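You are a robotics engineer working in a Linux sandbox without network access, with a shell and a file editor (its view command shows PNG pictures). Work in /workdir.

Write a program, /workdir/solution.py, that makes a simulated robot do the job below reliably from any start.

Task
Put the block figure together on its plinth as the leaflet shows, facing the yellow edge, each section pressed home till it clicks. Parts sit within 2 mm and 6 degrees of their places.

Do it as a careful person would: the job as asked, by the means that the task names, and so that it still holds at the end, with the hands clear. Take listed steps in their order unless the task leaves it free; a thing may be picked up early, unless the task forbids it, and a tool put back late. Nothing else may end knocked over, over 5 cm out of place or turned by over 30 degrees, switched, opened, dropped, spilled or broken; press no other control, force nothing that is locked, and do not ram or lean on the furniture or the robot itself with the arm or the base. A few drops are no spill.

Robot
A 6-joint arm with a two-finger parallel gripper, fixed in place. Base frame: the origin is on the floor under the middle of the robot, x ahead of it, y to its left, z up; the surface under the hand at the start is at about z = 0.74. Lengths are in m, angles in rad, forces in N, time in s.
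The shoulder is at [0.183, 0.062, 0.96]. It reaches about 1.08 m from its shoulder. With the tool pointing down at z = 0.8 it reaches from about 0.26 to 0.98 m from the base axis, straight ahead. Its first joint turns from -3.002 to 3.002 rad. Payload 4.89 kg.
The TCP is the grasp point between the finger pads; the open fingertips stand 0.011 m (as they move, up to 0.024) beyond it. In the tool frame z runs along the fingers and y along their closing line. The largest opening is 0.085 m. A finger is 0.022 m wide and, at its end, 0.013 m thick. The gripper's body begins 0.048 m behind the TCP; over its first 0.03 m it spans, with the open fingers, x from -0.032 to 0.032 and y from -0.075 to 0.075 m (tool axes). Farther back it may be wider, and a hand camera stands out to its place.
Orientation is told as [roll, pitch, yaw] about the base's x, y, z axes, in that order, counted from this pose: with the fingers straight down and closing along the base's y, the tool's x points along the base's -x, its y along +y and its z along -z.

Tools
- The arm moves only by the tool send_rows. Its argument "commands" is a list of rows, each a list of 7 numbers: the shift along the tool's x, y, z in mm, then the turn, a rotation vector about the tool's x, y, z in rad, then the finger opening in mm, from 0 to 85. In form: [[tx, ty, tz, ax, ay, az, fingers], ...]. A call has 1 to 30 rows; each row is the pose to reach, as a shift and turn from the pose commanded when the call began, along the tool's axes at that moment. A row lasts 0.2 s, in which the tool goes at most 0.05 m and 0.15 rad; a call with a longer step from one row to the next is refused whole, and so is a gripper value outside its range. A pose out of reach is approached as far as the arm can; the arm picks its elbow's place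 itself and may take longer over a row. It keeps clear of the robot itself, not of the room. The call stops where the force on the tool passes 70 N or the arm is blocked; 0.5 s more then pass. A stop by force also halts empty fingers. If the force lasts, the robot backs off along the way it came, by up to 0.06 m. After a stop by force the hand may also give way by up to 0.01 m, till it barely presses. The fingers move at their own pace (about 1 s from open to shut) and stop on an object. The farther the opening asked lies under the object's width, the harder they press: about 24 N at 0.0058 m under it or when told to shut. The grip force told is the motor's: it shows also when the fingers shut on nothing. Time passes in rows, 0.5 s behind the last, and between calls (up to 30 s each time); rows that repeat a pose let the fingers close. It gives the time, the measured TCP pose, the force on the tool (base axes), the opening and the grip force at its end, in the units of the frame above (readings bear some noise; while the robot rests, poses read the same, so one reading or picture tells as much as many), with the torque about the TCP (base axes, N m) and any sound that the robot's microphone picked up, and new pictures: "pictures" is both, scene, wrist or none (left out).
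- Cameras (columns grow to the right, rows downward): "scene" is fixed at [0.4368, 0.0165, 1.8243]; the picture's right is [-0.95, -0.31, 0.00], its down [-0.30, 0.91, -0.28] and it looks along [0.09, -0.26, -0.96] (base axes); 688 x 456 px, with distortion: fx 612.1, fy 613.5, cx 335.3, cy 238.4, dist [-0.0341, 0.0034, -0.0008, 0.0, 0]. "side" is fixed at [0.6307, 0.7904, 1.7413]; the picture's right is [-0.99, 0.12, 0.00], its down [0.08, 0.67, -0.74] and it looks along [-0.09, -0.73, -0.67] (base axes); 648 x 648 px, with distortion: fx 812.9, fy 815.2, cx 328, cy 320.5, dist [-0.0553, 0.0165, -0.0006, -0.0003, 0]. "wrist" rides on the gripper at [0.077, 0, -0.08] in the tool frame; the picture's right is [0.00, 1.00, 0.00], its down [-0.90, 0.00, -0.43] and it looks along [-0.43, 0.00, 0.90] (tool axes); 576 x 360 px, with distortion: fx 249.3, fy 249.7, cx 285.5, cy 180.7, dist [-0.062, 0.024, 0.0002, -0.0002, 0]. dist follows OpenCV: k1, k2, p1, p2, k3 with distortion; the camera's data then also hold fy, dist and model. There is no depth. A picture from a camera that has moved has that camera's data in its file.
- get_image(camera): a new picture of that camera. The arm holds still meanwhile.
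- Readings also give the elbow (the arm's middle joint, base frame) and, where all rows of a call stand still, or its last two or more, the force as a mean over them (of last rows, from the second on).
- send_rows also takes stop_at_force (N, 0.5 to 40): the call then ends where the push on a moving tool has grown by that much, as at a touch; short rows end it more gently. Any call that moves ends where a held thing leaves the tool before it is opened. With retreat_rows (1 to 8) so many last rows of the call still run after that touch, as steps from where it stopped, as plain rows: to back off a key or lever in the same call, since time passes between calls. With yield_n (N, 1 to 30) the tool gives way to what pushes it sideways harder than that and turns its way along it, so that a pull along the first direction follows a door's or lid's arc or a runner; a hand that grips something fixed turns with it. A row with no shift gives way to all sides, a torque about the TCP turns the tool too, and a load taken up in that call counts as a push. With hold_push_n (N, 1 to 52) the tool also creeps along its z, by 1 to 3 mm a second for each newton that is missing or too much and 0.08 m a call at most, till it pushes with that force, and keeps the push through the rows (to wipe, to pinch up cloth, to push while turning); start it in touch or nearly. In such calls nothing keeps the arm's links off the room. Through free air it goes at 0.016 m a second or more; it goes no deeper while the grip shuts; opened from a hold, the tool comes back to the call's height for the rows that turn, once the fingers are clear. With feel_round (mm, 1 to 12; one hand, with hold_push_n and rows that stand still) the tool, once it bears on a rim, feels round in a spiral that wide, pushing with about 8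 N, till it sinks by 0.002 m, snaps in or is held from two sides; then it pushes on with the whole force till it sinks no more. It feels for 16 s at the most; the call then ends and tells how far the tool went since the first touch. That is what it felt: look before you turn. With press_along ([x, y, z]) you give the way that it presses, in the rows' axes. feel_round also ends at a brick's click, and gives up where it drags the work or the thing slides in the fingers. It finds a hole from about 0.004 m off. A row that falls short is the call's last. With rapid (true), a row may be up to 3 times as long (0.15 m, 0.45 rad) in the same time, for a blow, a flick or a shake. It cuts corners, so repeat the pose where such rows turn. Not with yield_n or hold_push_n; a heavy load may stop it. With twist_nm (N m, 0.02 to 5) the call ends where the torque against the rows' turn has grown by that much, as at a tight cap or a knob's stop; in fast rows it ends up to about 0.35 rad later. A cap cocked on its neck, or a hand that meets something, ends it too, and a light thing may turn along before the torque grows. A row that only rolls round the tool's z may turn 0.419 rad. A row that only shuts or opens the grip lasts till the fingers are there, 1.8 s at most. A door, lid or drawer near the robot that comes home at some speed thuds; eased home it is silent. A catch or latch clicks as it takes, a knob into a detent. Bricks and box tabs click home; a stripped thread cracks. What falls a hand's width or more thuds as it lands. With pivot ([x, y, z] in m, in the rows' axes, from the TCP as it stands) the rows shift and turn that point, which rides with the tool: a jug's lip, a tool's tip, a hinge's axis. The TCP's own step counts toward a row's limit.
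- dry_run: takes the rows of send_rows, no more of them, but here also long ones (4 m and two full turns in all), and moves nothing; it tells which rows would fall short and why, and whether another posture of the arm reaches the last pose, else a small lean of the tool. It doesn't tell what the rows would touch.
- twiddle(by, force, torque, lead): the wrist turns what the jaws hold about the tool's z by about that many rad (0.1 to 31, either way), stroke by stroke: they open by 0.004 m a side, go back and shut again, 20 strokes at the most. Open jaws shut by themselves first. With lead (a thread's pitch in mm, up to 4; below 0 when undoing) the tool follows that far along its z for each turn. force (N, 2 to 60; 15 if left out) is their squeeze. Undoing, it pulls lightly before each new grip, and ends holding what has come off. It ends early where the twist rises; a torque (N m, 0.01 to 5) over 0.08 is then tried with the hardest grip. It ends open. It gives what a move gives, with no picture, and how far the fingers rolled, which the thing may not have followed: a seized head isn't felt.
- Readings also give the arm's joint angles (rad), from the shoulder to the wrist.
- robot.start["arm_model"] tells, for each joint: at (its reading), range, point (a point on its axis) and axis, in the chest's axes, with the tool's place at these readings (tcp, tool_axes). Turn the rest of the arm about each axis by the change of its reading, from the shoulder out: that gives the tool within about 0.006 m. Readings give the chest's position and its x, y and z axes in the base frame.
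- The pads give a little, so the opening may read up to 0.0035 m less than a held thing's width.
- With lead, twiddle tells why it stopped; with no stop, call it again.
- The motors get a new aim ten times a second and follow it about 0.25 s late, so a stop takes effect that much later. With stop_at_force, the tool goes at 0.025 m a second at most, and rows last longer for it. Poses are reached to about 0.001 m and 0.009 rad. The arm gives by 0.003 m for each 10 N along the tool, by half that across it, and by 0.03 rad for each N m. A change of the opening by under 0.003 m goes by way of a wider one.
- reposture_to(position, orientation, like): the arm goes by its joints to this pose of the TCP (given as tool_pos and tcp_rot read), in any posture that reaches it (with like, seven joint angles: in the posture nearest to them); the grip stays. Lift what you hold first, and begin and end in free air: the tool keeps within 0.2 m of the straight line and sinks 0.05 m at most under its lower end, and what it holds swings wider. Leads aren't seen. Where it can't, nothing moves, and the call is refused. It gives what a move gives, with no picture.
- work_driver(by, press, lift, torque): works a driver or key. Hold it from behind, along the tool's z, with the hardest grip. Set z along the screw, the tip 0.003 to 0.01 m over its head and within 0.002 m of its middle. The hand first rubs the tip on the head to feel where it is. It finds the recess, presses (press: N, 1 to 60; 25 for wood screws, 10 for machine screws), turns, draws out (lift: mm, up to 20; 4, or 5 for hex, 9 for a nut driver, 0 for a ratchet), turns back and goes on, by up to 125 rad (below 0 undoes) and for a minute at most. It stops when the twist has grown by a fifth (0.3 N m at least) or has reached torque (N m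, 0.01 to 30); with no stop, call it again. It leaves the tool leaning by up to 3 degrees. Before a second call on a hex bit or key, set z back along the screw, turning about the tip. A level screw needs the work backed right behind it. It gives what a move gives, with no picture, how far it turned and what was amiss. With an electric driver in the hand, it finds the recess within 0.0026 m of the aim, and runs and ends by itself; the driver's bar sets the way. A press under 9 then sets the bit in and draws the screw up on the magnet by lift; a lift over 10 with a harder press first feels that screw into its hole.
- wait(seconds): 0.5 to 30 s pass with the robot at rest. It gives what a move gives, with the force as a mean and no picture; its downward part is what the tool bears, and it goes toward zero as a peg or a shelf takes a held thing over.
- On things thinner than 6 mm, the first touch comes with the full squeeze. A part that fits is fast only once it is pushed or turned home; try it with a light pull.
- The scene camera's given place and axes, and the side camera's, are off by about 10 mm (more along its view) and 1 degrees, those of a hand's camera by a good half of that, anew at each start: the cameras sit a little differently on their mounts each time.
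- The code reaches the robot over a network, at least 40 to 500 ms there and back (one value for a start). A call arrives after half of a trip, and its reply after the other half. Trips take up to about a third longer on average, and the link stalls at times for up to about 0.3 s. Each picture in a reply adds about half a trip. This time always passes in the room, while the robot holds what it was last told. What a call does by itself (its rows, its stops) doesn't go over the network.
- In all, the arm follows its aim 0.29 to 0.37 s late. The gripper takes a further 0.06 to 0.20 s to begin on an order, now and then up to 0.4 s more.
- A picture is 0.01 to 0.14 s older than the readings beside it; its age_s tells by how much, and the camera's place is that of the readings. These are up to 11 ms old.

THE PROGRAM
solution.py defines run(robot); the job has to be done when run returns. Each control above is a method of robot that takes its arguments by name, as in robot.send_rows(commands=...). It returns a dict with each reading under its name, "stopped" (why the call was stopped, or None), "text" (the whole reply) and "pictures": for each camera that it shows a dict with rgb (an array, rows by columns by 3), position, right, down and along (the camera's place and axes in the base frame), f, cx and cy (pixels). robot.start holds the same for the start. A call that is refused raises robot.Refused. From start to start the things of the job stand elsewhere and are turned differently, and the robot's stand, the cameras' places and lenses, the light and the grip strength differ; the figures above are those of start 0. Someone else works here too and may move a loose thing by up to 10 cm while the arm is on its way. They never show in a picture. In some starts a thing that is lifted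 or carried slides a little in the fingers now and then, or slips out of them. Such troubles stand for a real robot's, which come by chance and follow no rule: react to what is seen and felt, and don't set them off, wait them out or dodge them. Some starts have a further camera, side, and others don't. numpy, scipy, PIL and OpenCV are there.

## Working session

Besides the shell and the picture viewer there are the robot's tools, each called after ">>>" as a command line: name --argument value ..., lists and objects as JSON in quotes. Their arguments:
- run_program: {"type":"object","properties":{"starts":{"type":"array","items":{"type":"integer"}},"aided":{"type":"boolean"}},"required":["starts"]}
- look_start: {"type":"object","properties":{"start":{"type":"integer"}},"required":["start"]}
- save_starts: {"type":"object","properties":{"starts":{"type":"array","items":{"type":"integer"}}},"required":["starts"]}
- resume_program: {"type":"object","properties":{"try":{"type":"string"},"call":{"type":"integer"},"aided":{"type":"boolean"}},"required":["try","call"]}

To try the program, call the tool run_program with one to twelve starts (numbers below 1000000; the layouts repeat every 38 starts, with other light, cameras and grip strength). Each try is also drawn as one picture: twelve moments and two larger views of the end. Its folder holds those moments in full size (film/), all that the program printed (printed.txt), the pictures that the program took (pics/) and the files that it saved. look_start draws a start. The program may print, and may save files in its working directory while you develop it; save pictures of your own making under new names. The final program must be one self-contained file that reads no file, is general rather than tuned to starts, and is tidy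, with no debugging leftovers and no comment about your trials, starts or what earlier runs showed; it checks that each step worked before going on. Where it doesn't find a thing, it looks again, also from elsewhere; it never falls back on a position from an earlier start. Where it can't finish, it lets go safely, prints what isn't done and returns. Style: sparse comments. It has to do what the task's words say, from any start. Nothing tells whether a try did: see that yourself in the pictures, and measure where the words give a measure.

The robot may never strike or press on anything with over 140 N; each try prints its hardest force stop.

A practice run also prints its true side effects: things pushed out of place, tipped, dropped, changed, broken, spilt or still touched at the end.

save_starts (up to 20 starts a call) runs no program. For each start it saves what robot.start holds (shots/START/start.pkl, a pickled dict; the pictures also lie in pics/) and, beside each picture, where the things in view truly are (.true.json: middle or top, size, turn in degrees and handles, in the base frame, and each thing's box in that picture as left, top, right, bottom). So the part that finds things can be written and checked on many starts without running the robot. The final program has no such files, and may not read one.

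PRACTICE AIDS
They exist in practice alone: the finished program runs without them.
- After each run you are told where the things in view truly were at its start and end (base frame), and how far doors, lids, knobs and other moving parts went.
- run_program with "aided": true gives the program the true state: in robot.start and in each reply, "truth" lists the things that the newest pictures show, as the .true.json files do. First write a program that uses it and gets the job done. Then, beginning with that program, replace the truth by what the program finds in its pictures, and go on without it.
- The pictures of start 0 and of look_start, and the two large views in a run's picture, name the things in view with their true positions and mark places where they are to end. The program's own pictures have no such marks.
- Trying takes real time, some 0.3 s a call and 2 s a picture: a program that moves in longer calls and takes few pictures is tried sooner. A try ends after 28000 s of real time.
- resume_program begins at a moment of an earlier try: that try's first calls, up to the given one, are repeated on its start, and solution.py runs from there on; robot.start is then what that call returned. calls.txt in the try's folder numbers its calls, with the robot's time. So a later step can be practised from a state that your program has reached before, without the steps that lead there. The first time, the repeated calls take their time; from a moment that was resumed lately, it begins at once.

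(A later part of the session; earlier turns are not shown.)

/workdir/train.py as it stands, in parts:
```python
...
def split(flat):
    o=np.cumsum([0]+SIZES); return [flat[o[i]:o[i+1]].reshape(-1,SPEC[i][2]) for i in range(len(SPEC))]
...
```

>>> run_program --starts '[160,161,162,163,164,165,166,167,168,169]' --aided false

```text
start 160: the program ran to its end; ended at 1014 s after 447 calls; force stops 0; side effects: none; picture: runs/021_start160/film.png
truly, at the start (base frame, m): figure plinth middle [0.572, -0.387, 0.765], turned 57.0 degrees; white-booted leg middle [0.911, -0.043, 0.768], turned 120.0 degrees; red-booted leg middle [0.48, -0.575, 0.763], turned 35.0 degrees; hip section middle [0.673, -0.651, 0.762], turned 59.0 degrees; belly section middle [0.94, -0.184, 0.762], turned -138.0 degrees; chest section middle [0.858, -0.387, 0.765], turned -140.0 degrees; neck section middle [0.733, -0.431, 0.762], turned 145.0 degrees; snout section middle [0.739, -0.553, 0.762], turned -37.0 degrees; brow section middle [0.845, -0.141, 0.765], turned 124.0 degrees; little crown middle [0.759, -0.151, 0.758], turned 131.0 degrees; figure ear middle [1.019, -0.058, 0.752], turned -153.0 degrees; figure ear middle [0.587, -0.601, 0.76], turned 9.0 degrees; white-sleeved arm middle [0.746, -0.335, 0.774], turned -86.0 degrees; red-sleeved arm middle [0.97, -0.092, 0.769], turned 116.0 degrees; white figure hand middle [0.639, -0.267, 0.761], turned 82.0 degrees; red figure hand middle [0.884, -0.487, 0.76], turned -106.0 degrees
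truly, at the end (base frame, m): figure plinth middle [0.572, -0.387, 0.765], turned 57.0 degrees; white-booted leg middle [0.566, -0.411, 0.795], turned 56.0 degrees; red-booted leg middle [0.592, -0.371, 0.795], turned 56.0 degrees; hip section middle [0.572, -0.387, 0.822], turned 56.0 degrees; belly section middle [0.572, -0.387, 0.84], turned 56.0 degrees; chest section middle [0.572, -0.387, 0.861], turned 56.0 degrees; neck section middle [0.572, -0.387, 0.882], turned -124.0 degrees; snout section middle [0.576, -0.389, 0.9], turned 56.0 degrees; brow section middle [0.572, -0.387, 0.921], turned 56.0 degrees; little crown middle [0.572, -0.387, 0.941], turned 56.0 degrees; figure ear middle [0.593, -0.357, 0.941], turned -124.0 degrees; figure ear middle [0.552, -0.417, 0.941], turned -124.0 degrees; white-sleeved arm middle [0.534, -0.443, 0.894], turned 56.0 degrees; red-sleeved arm middle [0.611, -0.331, 0.894], turned 56.0 degrees; white figure hand middle [0.532, -0.446, 0.926], turned 56.0 degrees; red figure hand middle [0.613, -0.327, 0.925], turned -124.0 degrees
The figure is complete.

start 161: the program ran to its end; ended at 838 s after 390 calls; force stops 0; side effects: none; picture: runs/021_start161/film.png
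truly, at the start (base frame, m): figure plinth middle [0.575, -0.32, 0.765], turned 59.0 degrees; white-booted leg middle [0.72, -0.091, 0.763], turned -58.0 degrees; red-booted leg middle [0.451, -0.51, 0.771], turned -86.0 degrees; hip section middle [0.548, -0.52, 0.762], turned 52.0 degrees; belly section middle [0.834, -0.219, 0.762], turned -138.0 degrees; chest section middle [0.677, -0.505, 0.765], turned -46.0 degrees; neck section middle [0.366, -0.498, 0.762], turned 3.0 degrees; snout section middle [0.434, -0.628, 0.762], turned -31.0 degrees; brow section middle [0.887, -0.315, 0.765], turned -20.0 degrees; little crown middle [0.797, -0.395, 0.76], turned -141.0 degrees; figure ear middle [0.709, -0.291, 0.76], turned -104.0 degrees; figure ear middle [0.596, -0.714, 0.755], turned -121.0 degrees; white-sleeved arm middle [0.497, -0.462, 0.774], turned 52.0 degrees; red-sleeved arm middle [0.956, -0.19, 0.766], turned -84.0 degrees; white figure hand middle [0.735, -0.361, 0.763], turned 36.0 degrees; red figure hand middle [0.455, -0.377, 0.76], turned -14.0 degrees
truly, at the end (base frame, m): figure plinth middle [0.575, -0.32, 0.765], turned 59.0 degrees; white-booted leg middle [0.569, -0.345, 0.795], turned 59.0 degrees; red-booted leg middle [0.594, -0.304, 0.795], turned 59.0 degrees; hip section middle [0.575, -0.32, 0.822], turned 59.0 degrees; belly section middle [0.575, -0.32, 0.84], turned 59.0 degrees; chest section middle [0.575, -0.32, 0.861], turned 59.0 degrees; neck section middle [0.575, -0.32, 0.882], turned 59.0 degrees; snout section middle [0.578, -0.322, 0.9], turned 59.0 degrees; brow section middle [0.575, -0.32, 0.921], turned 60.0 degrees; little crown middle [0.575, -0.32, 0.941], turned 60.0 degrees; figure ear middle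 [0.557, -0.351, 0.941], turned -121.0 degrees; figure ear middle [0.593, -0.289, 0.941], turned 150.0 degrees; white-sleeved arm middle [0.54, -0.379, 0.894], turned 60.0 degrees; red-sleeved arm middle [0.61, -0.262, 0.894], turned 58.0 degrees; white figure hand middle [0.538, -0.382, 0.926], turned -121.0 degrees; red figure hand middle [0.612, -0.258, 0.925], turned -121.0 degrees
The figure is complete.

start 162: the program ran to its end; ended at 873 s after 409 calls; force stops 0; side effects: none; picture: runs/021_start162/film.png
truly, at the start (base frame, m): figure plinth middle [0.576, -0.334, 0.764], turned -50.0 degrees; white-booted leg middle [0.983, -0.352, 0.763], turned 35.0 degrees; red-booted leg middle [0.458, -0.375, 0.769], turned 19.0 degrees; hip section middle [0.433, -0.577, 0.762], turned 50.0 degrees; belly section middle [0.781, -0.246, 0.762], turned -73.0 degrees; chest section middle [0.721, -0.467, 0.765], turned -141.0 degrees; neck section middle [0.551, -0.732, 0.762], turned 158.0 degrees; snout section middle [0.627, -0.6, 0.762], turned -25.0 degrees; brow section middle [0.865, -0.334, 0.765], turned -4.0 degrees; little crown middle [0.594, -0.528, 0.76], turned -130.0 degrees; figure ear middle [0.535, -0.508, 0.76], turned 126.0 degrees; figure ear middle [0.542, -0.566, 0.76], turned -62.0 degrees; white-sleeved arm middle [0.525, -0.652, 0.774], turned -4.0 degrees; red-sleeved arm middle [0.982, -0.199, 0.76], turned 1.0 degrees; white figure hand middle [0.747, -0.081, 0.76], turned 15.0 degrees; red figure hand middle [0.358, -0.498, 0.763], turned 45.0 degrees
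truly, at the end (base frame, m): figure plinth middle [0.571, -0.333, 0.764], turned -49.0 degrees; white-booted leg middle [0.548, -0.32, 0.793], turned -49.0 degrees; red-booted leg middle [0.58, -0.356, 0.794], turned -48.0 degrees; hip section middle [0.57, -0.332, 0.821], turned -49.0 degrees; belly section middle [0.569, -0.332, 0.839], turned -48.0 degrees; chest section middle [0.569, -0.331, 0.86], turned -49.0 degrees; neck section middle [0.569, -0.331, 0.881], turned 131.0 degrees; snout section middle [0.566, -0.333, 0.899], turned -49.0 degrees; brow section middle [0.568, -0.33, 0.92], turned -49.0 degrees; little crown middle [0.568, -0.33, 0.94], turned 131.0 degrees; figure ear middle [0.544, -0.303, 0.939], turned 42.0 degrees; figure ear middle [0.591, -0.357, 0.94], turned -140.0 degrees; white-sleeved arm middle [0.524, -0.28, 0.892], turned -48.0 degrees; red-sleeved arm middle [0.613, -0.382, 0.895], turned -50.0 degrees; white figure hand middle [0.521, -0.276, 0.923], turned -47.0 degrees; red figure hand middle [0.615, -0.385, 0.926], turned 131.0 degrees
Trying again with the brow section: the brow section has moved.
The figure is complete.

start 163: the program ran to its end; ended at 981 s after 394 calls; force stops 0; side effects: none; picture: runs/021_start163/film.png
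truly, at the start (base frame, m): figure plinth middle [0.655, -0.261, 0.765], turned -154.0 degrees; white-booted leg middle [0.819, -0.191, 0.771], turned -85.0 degrees; red-booted leg middle [0.389, -0.437, 0.756], turned -40.0 degrees; hip section middle [0.577, -0.392, 0.762], turned -116.0 degrees; belly section middle [0.951, 0.084, 0.754], turned 67.0 degrees; chest section middle [0.792, -0.325, 0.765], turned -141.0 degrees; neck section middle [0.474, -0.475, 0.759], turned -45.0 degrees; snout section middle [0.681, -0.428, 0.762], turned 19.0 degrees; brow section middle [0.926, -0.055, 0.765], turned 132.0 degrees; little crown middle [0.747, -0.158, 0.76], turned 46.0 degrees; figure ear middle [0.987, 0.021, 0.752], turned -12.0 degrees; figure ear middle [0.508, -0.352, 0.76], turned 96.0 degrees; white-sleeved arm middle [0.617, -0.594, 0.774], turned -3.0 degrees; red-sleeved arm middle [0.779, -0.016, 0.774], turned 64.0 degrees; white figure hand middle [0.904, -0.118, 0.763], turned 131.0 degrees; red figure hand middle [0.424, -0.338, 0.76], turned -41.0 degrees
truly, at the end (base frame, m): figure plinth middle [0.655, -0.261, 0.765], turned -154.0 degrees; white-booted leg middle [0.673, -0.243, 0.795], turned -153.0 degrees; red-booted leg middle [0.63, -0.264, 0.795], turned -154.0 degrees; hip section middle [0.655, -0.261, 0.822], turned -154.0 degrees; belly section middle [0.655, -0.261, 0.84], turned 26.0 degrees; chest section middle [0.655, -0.261, 0.861], turned -154.0 degrees; neck section middle [0.655, -0.261, 0.882], turned 26.0 degrees; snout section middle [0.653, -0.258, 0.9], turned -154.0 degrees; brow section middle [0.655, -0.261, 0.921], turned -154.0 degrees; little crown middle [0.655, -0.261, 0.941], turned -155.0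 degrees; figure ear middle [0.687, -0.245, 0.941], turned 26.0 degrees; figure ear middle [0.622, -0.277, 0.941], turned 116.0 degrees; white-sleeved arm middle [0.716, -0.231, 0.894], turned -154.0 degrees; red-sleeved arm middle [0.594, -0.291, 0.894], turned -155.0 degrees; white figure hand middle [0.72, -0.23, 0.926], turned -154.0 degrees; red figure hand middle [0.59, -0.292, 0.925], turned 25.0 degrees
Trying again with the brow section: the brow section has moved.
The figure is complete.

start 164: the program ran to its end; ended at 902 s after 404 calls; force stops 0; side effects: none; picture: runs/021_start164/film.png
truly, at the start (base frame, m): figure plinth middle [0.564, -0.36, 0.765], turned 58.0 degrees; white-booted leg middle [0.73, -0.332, 0.771], turned -79.0 degrees; red-booted leg middle [0.406, -0.435, 0.77], turned 71.0 degrees; hip section middle [0.438, -0.615, 0.762], turned -135.0 degrees; belly section middle [0.675, -0.25, 0.762], turned 22.0 degrees; chest section middle [0.662, -0.563, 0.765], turned -152.0 degrees; neck section middle [0.482, -0.699, 0.762], turned 50.0 degrees; snout section middle [0.551, -0.762, 0.759], turned 151.0 degrees; brow section middle [0.917, -0.336, 0.765], turned -106.0 degrees; little crown middle [0.803, -0.259, 0.76], turned 12.0 degrees; figure ear middle [0.871, -0.11, 0.752], turned -96.0 degrees; figure ear middle [0.525, -0.598, 0.76], turned 178.0 degrees; white-sleeved arm middle [0.536, -0.502, 0.774], turned 35.0 degrees; red-sleeved arm middle [0.758, -0.145, 0.774], turned -87.0 degrees; white figure hand middle [0.859, -0.168, 0.755], turned -52.0 degrees; red figure hand middle [0.314, -0.512, 0.759], turned -46.0 degrees
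truly, at the end (base frame, m): figure plinth middle [0.564, -0.36, 0.765], turned 58.0 degrees; white-booted leg middle [0.558, -0.384, 0.795], turned 58.0 degrees; red-booted leg middle [0.583, -0.343, 0.795], turned 58.0 degrees; hip section middle [0.564, -0.359, 0.822], turned 58.0 degrees; belly section middle [0.564, -0.359, 0.84], turned 58.0 degrees; chest section middle [0.564, -0.359, 0.861], turned 58.0 degrees; neck section middle [0.564, -0.359, 0.882], turned 58.0 degrees; snout section middle [0.567, -0.362, 0.9], turned 58.0 degrees; brow section middle [0.564, -0.359, 0.921], turned 58.0 degrees; little crown middle [0.564, -0.359, 0.941], turned -122.0 degrees; figure ear middle [0.583, -0.329, 0.941], turned 148.0 degrees; figure ear middle [0.545, -0.39, 0.941], turned 58.0 degrees; white-sleeved arm middle [0.528, -0.417, 0.894], turned 58.0 degrees; red-sleeved arm middle [0.6, -0.302, 0.894], turned 58.0 degrees; white figure hand middle [0.526, -0.421, 0.926], turned -122.0 degrees; red figure hand middle [0.602, -0.298, 0.925], turned -122.0 degrees
The figure is complete.

start 165: the program ran to its end; ended at 807 s after 388 calls; force stops 0; side effects: none; picture: runs/021_start165/film.png
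truly, at the start (base frame, m): figure plinth middle [0.593, -0.33, 0.765], turned 126.0 degrees; white-booted leg middle [0.886, -0.11, 0.763], turned 49.0 degrees; red-booted leg middle [0.365, -0.492, 0.771], turned 139.0 degrees; hip section middle [0.484, -0.643, 0.762], turned 58.0 degrees; belly section middle [0.805, -0.216, 0.762], turned -172.0 degrees; chest section middle [0.641, -0.491, 0.765], turned -150.0 degrees; neck section middle [0.569, -0.673, 0.762], turned 13.0 degrees; snout section middle [0.46, -0.399, 0.762], turned -63.0 degrees; brow section middle [0.956, -0.21, 0.762], turned 13.0 degrees; little crown middle [0.858, -0.33, 0.76], turned 125.0 degrees; figure ear middle [0.851, -0.039, 0.752], turned -160.0 degrees; figure ear middle [0.452, -0.566, 0.76], turned 87.0 degrees; white-sleeved arm middle [0.674, -0.607, 0.774], turned -120.0 degrees; red-sleeved arm middle [0.761, -0.34, 0.774], turned -64.0 degrees; white figure hand middle [0.862, -0.437, 0.761], turned 159.0 degrees; red figure hand middle [0.554, -0.468, 0.763], turned -58.0 degrees
truly, at the end (base frame, m): figure plinth middle [0.592, -0.329, 0.765], turned 126.0 degrees; white-booted leg middle [0.613, -0.344, 0.795], turned 126.0 degrees; red-booted leg middle [0.585, -0.305, 0.795], turned 126.0 degrees; hip section middle [0.592, -0.329, 0.822], turned 126.0 degrees; belly section middle [0.592, -0.329, 0.84], turned 126.0 degrees; chest section middle [0.592, -0.329, 0.861], turned 126.0 degrees; neck section middle [0.592, -0.329, 0.882], turned -54.0 degrees; snout section middle [0.595, -0.327, 0.9], turned 126.0 degrees; brow section middle [0.592, -0.329, 0.921], turned 126.0 degrees; little crown middle [0.592, -0.329, 0.941], turned 36.0 degrees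; figure ear middle [0.571, -0.3, 0.941], turned 126.0 degrees; figure ear middle [0.613, -0.358, 0.941], turned 36.0 degrees; white-sleeved arm middle [0.632, -0.384, 0.894], turned 126.0 degrees; red-sleeved arm middle [0.552, -0.274, 0.894], turned 127.0 degrees; white figure hand middle [0.635, -0.387, 0.926], turned -54.0 degrees; red figure hand middle [0.55, -0.271, 0.925], turned -54.0 degrees
Trying again with the red-sleeved arm: the red-sleeved arm is not where it was.
The figure is complete.

start 166: the program ran to its end; ended at 881 s after 413 calls; force stops 0; side effects: none; picture: runs/021_start166/film.png
truly, at the start (base frame, m): figure plinth middle [0.571, -0.321, 0.763], turned 135.0 degrees; white-booted leg middle [0.769, -0.071, 0.771], turned 47.0 degrees; red-booted leg middle [0.413, -0.407, 0.767], turned 177.0 degrees; hip section middle [0.436, -0.548, 0.762], turned 74.0 degrees; belly section middle [0.834, -0.219, 0.762], turned -138.0 degrees; chest section middle [0.721, -0.501, 0.765], turned 76.0 degrees; neck section middle [0.502, -0.595, 0.762], turned 81.0 degrees; snout section middle [0.614, -0.595, 0.762], turned -156.0 degrees; brow section middle [0.934, -0.228, 0.765], turned 37.0 degrees; little crown middle [0.715, -0.151, 0.76], turned -91.0 degrees; figure ear middle [0.46, -0.468, 0.76], turned 45.0 degrees; figure ear middle [0.333, -0.495, 0.755], turned 135.0 degrees; white-sleeved arm middle [0.558, -0.645, 0.774], turned -53.0 degrees; red-sleeved arm middle [0.655, -0.194, 0.774], turned -31.0 degrees; white figure hand middle [0.761, -0.344, 0.763], turned -6.0 degrees; red figure hand middle [0.542, -0.719, 0.763], turned -49.0 degrees
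truly, at the end (base frame, m): figure plinth middle [0.571, -0.32, 0.763], turned 135.0 degrees; white-booted leg middle [0.593, -0.331, 0.794], turned 135.0 degrees; red-booted leg middle [0.559, -0.297, 0.793], turned 136.0 degrees; hip section middle [0.57, -0.319, 0.821], turned 135.0 degrees; belly section middle [0.57, -0.319, 0.839], turned 135.0 degrees; chest section middle [0.569, -0.318, 0.86], turned 135.0 degrees; neck section middle [0.569, -0.318, 0.881], turned 135.0 degrees; snout section middle [0.571, -0.315, 0.899], turned 135.0 degrees; brow section middle [0.568, -0.317, 0.92], turned 135.0 degrees; little crown middle [0.568, -0.317, 0.939], turned -135.0 degrees; figure ear middle [0.593, -0.342, 0.94], turned 135.0 degrees; figure ear middle [0.542, -0.291, 0.938], turned -135.0 degrees; white-sleeved arm middle [0.617, -0.365, 0.895], turned 136.0 degrees; red-sleeved arm middle [0.52, -0.27, 0.891], turned 136.0 degrees; white figure hand middle [0.619, -0.368, 0.926], turned 135.0 degrees; red figure hand middle [0.517, -0.266, 0.922], turned -45.0 degrees
The figure is complete.

start 167: the program ran to its end; ended at 984 s after 413 calls; force stops 0; side effects: none; picture: runs/021_start167/film.png
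truly, at the start (base frame, m): figure plinth middle [0.662, -0.245, 0.765], turned 126.0 degrees; white-booted leg middle [0.775, -0.196, 0.771], turned -104.0 degrees; red-booted leg middle [0.701, -0.126, 0.771], turned 93.0 degrees; hip section middle [0.478, -0.509, 0.762], turned 37.0 degrees; belly section middle [0.923, -0.087, 0.762], turned 15.0 degrees; chest section middle [0.803, -0.368, 0.765], turned -146.0 degrees; neck section middle [0.564, -0.642, 0.759], turned -145.0 degrees; snout section middle [0.666, -0.511, 0.762], turned -151.0 degrees; brow section middle [1.033, -0.163, 0.762], turned -54.0 degrees; little crown middle [0.887, -0.286, 0.76], turned -24.0 degrees; figure ear middle [0.5, -0.245, 0.752], turned 114.0 degrees; figure ear middle [0.639, -0.591, 0.757], turned -7.0 degrees; white-sleeved arm middle [0.446, -0.43, 0.774], turned 20.0 degrees; red-sleeved arm middle [0.946, -0.201, 0.774], turned -101.0 degrees; white figure hand middle [0.885, -0.011, 0.759], turned -180.0 degrees; red figure hand middle [0.615, -0.458, 0.763], turned -20.0 degrees
truly, at the end (base frame, m): figure plinth middle [0.661, -0.244, 0.765], turned 126.0 degrees; white-booted leg middle [0.682, -0.259, 0.795], turned 126.0 degrees; red-booted leg middle [0.654, -0.22, 0.795], turned 126.0 degrees; hip section middle [0.661, -0.244, 0.822], turned 126.0 degrees; belly section middle [0.661, -0.244, 0.84], turned -54.0 degrees; chest section middle [0.661, -0.244, 0.861], turned 126.0 degrees; neck section middle [0.661, -0.244, 0.882], turned -55.0 degrees; snout section middle [0.664, -0.242, 0.9], turned 125.0 degrees; brow section middle [0.661, -0.244, 0.921], turned 126.0 degrees; little crown middle [0.661, -0.244, 0.941], turned -54.0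 degrees; figure ear middle [0.682, -0.273, 0.941], turned -144.0 degrees; figure ear middle [0.64, -0.215, 0.941], turned -54.0 degrees; white-sleeved arm middle [0.701, -0.299, 0.894], turned 126.0 degrees; red-sleeved arm middle [0.622, -0.189, 0.894], turned 125.0 degrees; white figure hand middle [0.703, -0.303, 0.926], turned 126.0 degrees; red figure hand middle [0.619, -0.186, 0.925], turned -55.0 degrees
Trying again with the red-booted leg: the red-booted leg is not where it was.
The figure is complete.

start 168: the program ran to its end; ended at 1013 s after 391 calls; force stops 0; side effects: none; picture: runs/021_start168/film.png
truly, at the start (base frame, m): figure plinth middle [0.507, -0.335, 0.765], turned -107.0 degrees; white-booted leg middle [0.853, -0.195, 0.768], turned 163.0 degrees; red-booted leg middle [0.349, -0.466, 0.771], turned 157.0 degrees; hip section middle [0.41, -0.662, 0.762], turned -147.0 degrees; belly section middle [0.922, -0.327, 0.759], turned 102.0 degrees; chest section middle [0.658, -0.482, 0.765], turned 88.0 degrees; neck section middle [0.485, -0.728, 0.762], turned -51.0 degrees; snout section middle [0.535, -0.584, 0.762], turned -136.0 degrees; brow section middle [0.798, -0.318, 0.765], turned 129.0 degrees; little crown middle [0.673, -0.2, 0.76], turned -42.0 degrees; figure ear middle [0.744, -0.048, 0.752], turned -103.0 degrees; figure ear middle [0.426, -0.453, 0.76], turned -2.0 degrees; white-sleeved arm middle [0.606, -0.626, 0.771], turned -54.0 degrees; red-sleeved arm middle [0.849, -0.085, 0.766], turned -73.0 degrees; white figure hand middle [0.596, -0.16, 0.759], turned 97.0 degrees; red figure hand middle [0.381, -0.404, 0.763], turned -70.0 degrees
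truly, at the end (base frame, m): figure plinth middle [0.506, -0.333, 0.765], turned -107.0 degrees; white-booted leg middle [0.505, -0.308, 0.795], turned -107.0 degrees; red-booted leg middle [0.491, -0.354, 0.795], turned -107.0 degrees; hip section middle [0.506, -0.333, 0.822], turned -107.0 degrees; belly section middle [0.506, -0.333, 0.84], turned 73.0 degrees; chest section middle [0.506, -0.333, 0.861], turned -107.0 degrees; neck section middle [0.506, -0.333, 0.882], turned 73.0 degrees; snout section middle [0.502, -0.332, 0.9], turned -107.0 degrees; brow section middle [0.506, -0.333, 0.921], turned -107.0 degrees; little crown middle [0.506, -0.333, 0.941], turned 163.0 degrees; figure ear middle [0.495, -0.368, 0.941], turned -107.0 degrees; figure ear middle [0.516, -0.299, 0.941], turned 163.0 degrees; white-sleeved arm middle [0.526, -0.268, 0.894], turned -107.0 degrees; red-sleeved arm middle [0.486, -0.398, 0.894], turned -107.0 degrees; white figure hand middle [0.527, -0.265, 0.926], turned 74.0 degrees; red figure hand middle [0.485, -0.402, 0.925], turned -107.0 degrees
The figure is complete.

start 169: the program ran to its end; ended at 1072 s after 477 calls; force stops 0; side effects: none; picture: runs/021_start169/film.png
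truly, at the start (base frame, m): figure plinth middle [0.677, -0.257, 0.765], turned 110.0 degrees; white-booted leg middle [0.807, -0.061, 0.771], turned 116.0 degrees; red-booted leg middle [0.526, -0.43, 0.771], turned 125.0 degrees; hip section middle [0.652, -0.656, 0.76], turned 165.0 degrees; belly section middle [0.868, -0.161, 0.762], turned -50.0 degrees; chest section middle [0.792, -0.396, 0.765], turned -141.0 degrees; neck section middle [0.514, -0.566, 0.762], turned 27.0 degrees; snout section middle [0.687, -0.547, 0.762], turned 111.0 degrees; brow section middle [1.022, -0.199, 0.765], turned -12.0 degrees; little crown middle [0.899, -0.257, 0.76], turned 39.0 degrees; figure ear middle [0.846, -0.291, 0.76], turned 159.0 degrees; figure ear middle [0.49, -0.36, 0.76], turned -48.0 degrees; white-sleeved arm middle [0.918, -0.354, 0.774], turned 66.0 degrees; red-sleeved arm middle [0.891, 0.007, 0.766], turned -30.0 degrees; white figure hand middle [0.7, -0.098, 0.752], turned 61.0 degrees; red figure hand middle [0.829, -0.202, 0.763], turned 135.0 degrees
truly, at the end (base frame, m): figure plinth middle [0.677, -0.257, 0.765], turned 110.0 degrees; white-booted leg middle [0.693, -0.276, 0.795], turned 111.0 degrees; red-booted leg middle [0.676, -0.231, 0.795], turned 110.0 degrees; hip section middle [0.677, -0.257, 0.822], turned 110.0 degrees; belly section middle [0.677, -0.257, 0.84], turned -70.0 degrees; chest section middle [0.677, -0.257, 0.861], turned 110.0 degrees; neck section middle [0.677, -0.257, 0.882], turned 110.0 degrees; snout section middle [0.681, -0.255, 0.9], turned 110.0 degrees; brow section middle [0.677, -0.257, 0.921], turned 111.0 degrees; little crown middle [0.677, -0.256, 0.941], turned -69.0 degrees;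 figure ear middle [0.689, -0.29, 0.941], turned -160.0 degrees; figure ear middle [0.664, -0.223, 0.941], turned 21.0 degrees; white-sleeved arm middle [0.7, -0.32, 0.894], turned 111.0 degrees; red-sleeved arm middle [0.653, -0.193, 0.894], turned 111.0 degrees; white figure hand middle [0.702, -0.324, 0.926], turned -69.0 degrees; red figure hand middle [0.652, -0.189, 0.925], turned 110.0 degrees
Trying again with the hip section: the carry was cut short.
Trying again with the hip section: the carry was cut short.
Trying again with the neck section: the neck section did not come up.
Trying again with the neck section: the carry was cut short.
The figure is complete.
```

View /workdir/runs/021_start169/film.png

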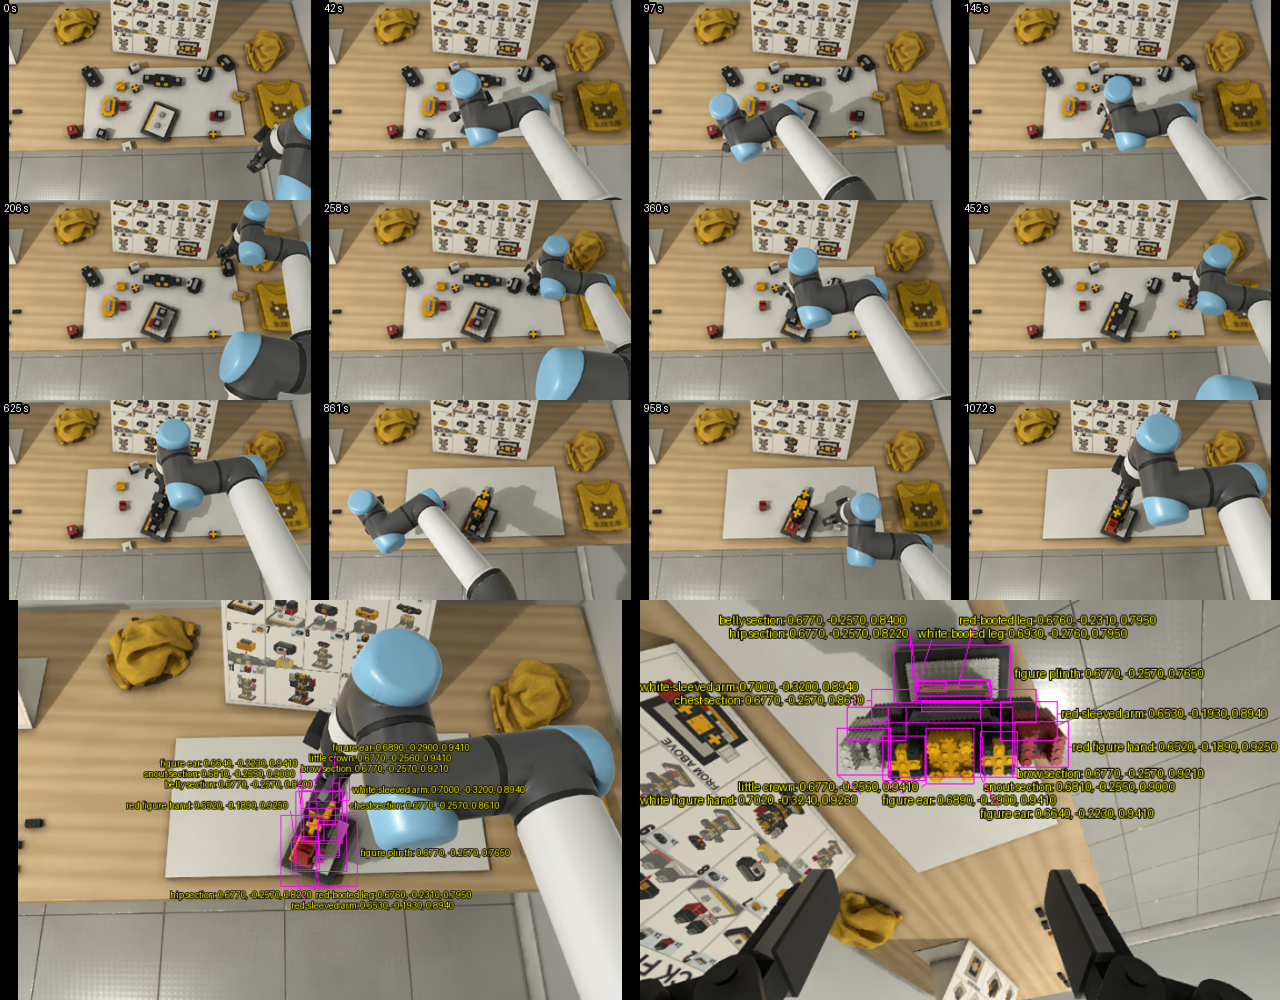

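```bash
cd /workdir && ls runs/021_start169 && grep -n -i "left\|slip\|thud\|stop" runs/021_start169/calls.txt | grep -v stop_at_force | head -20; head -c 1500 runs/021_start169/calls.txt; cp solution.py good_021.py
```

```text
calls.txt
film
film.png
pics
printed.txt
solution.py
1 1.1 s send_rows
2 6.0 s send_rows
3 7.1 s send_rows
4 9.5 s send_rows
5 10.6 s send_rows
6 13.0 s send_rows
7 14.1 s send_rows
8 16.6 s send_rows
9 17.6 s send_rows
10 19.8 s send_rows
11 20.9 s send_rows
12 23.4 s send_rows
13 24.4 s send_rows
14 27.0 s send_rows
15 28.1 s send_rows
16 30.5 s send_rows
17 31.6 s send_rows
18 42.2 s send_rows
19 43.3 s send_rows
20 46.1 s send_rows
21 47.2 s send_rows
22 50.0 s send_rows
23 51.1 s send_rows
24 83.7 s send_rows
25 84.7 s send_rows
26 88.9 s send_rows
27 89.9 s send_rows
28 91.4 s send_rows
29 92.4 s send_rows
30 93.5 s send_rows
31 97.0 s send_rows
32 98.7 s send_rows
33 99.8 s send_rows
34 102.2 s send_rows
35 106.5 s send_rows
36 107.6 s send_rows
37 109.8 s send_rows
38 111.1 s send_rows
39 112.2 s send_rows
40 113.3 s send_rows
41 116.1 s send_rows
42 117.8 s send_rows
43 119.4 s send_rows
44 120.5 s send_rows
45 123.2 s send_rows
46 124.3 s send_rows
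47 128.0 s send_rows
48 129.1 s send_rows
49 130.6 s send_rows
50 134.1 s send_rows
51 135.8 s send_rows
52 136.9 s send_rows
53 139.3 s send_rows
54 144.6 s send_rows
55 145.7 s send_rows
56 147.6 s send_rows
57 148.9 s send_rows
58 150.0 s send_rows
59 151.1 s send_rows
60 153.8 s send_rows
61 155.4 s send_rows
62 157.1 s send_rows
63 158.2 s send_rows
64 161.7 s send_rows
65 162.8 s send_rows
66 166.0 s send_rows
67 167.1 s send_rows
68 170.5 s send_rows
69 171.5 s send_rows
70 172.9 s send_rows
71 174.0 s send_rows
72 175.1 s send_rows
73 178.6 s send_rows
74 180.4 s se
```

```bash
cd /workdir && ls runs/021_start169/pics | grep png | wc -l; ls runs/021_start169/pics | head -6; cat > m169.py <<'E'
import glob,cv2,sys,numpy as np
run,a,b=sys.argv[1],int(sys.argv[2]),int(sys.argv[3])
F=sorted(glob.glob(f'runs/{run}/pics/*wrist*.png')+glob.glob(f'runs/{run}/pics/*wrist*.jpg'))[a:b]
ims=[]
for k,f in enumerate(F):
    im=cv2.resize(cv2.imread(f),(256,160),interpolation=cv2.INTER_AREA); cv2.putText(im,f'{a+k} '+f.split('/')[-1][:4],(3,14),0,0.5,(0,0,255),1); ims.append(im)
while len(ims)%6: ims.append(np.zeros_like(ims[0]))
cv2.imwrite('v/a.png',np.vstack([np.hstack(ims[i:i+6]) for i in range(0,len(ims),6)]))
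E
python3 m169.py 021_start169 22 70
```

```text
135
000_scene.json
000_scene.png
000_side.json
000_side.png
000_wrist.json
000_wrist.png
```

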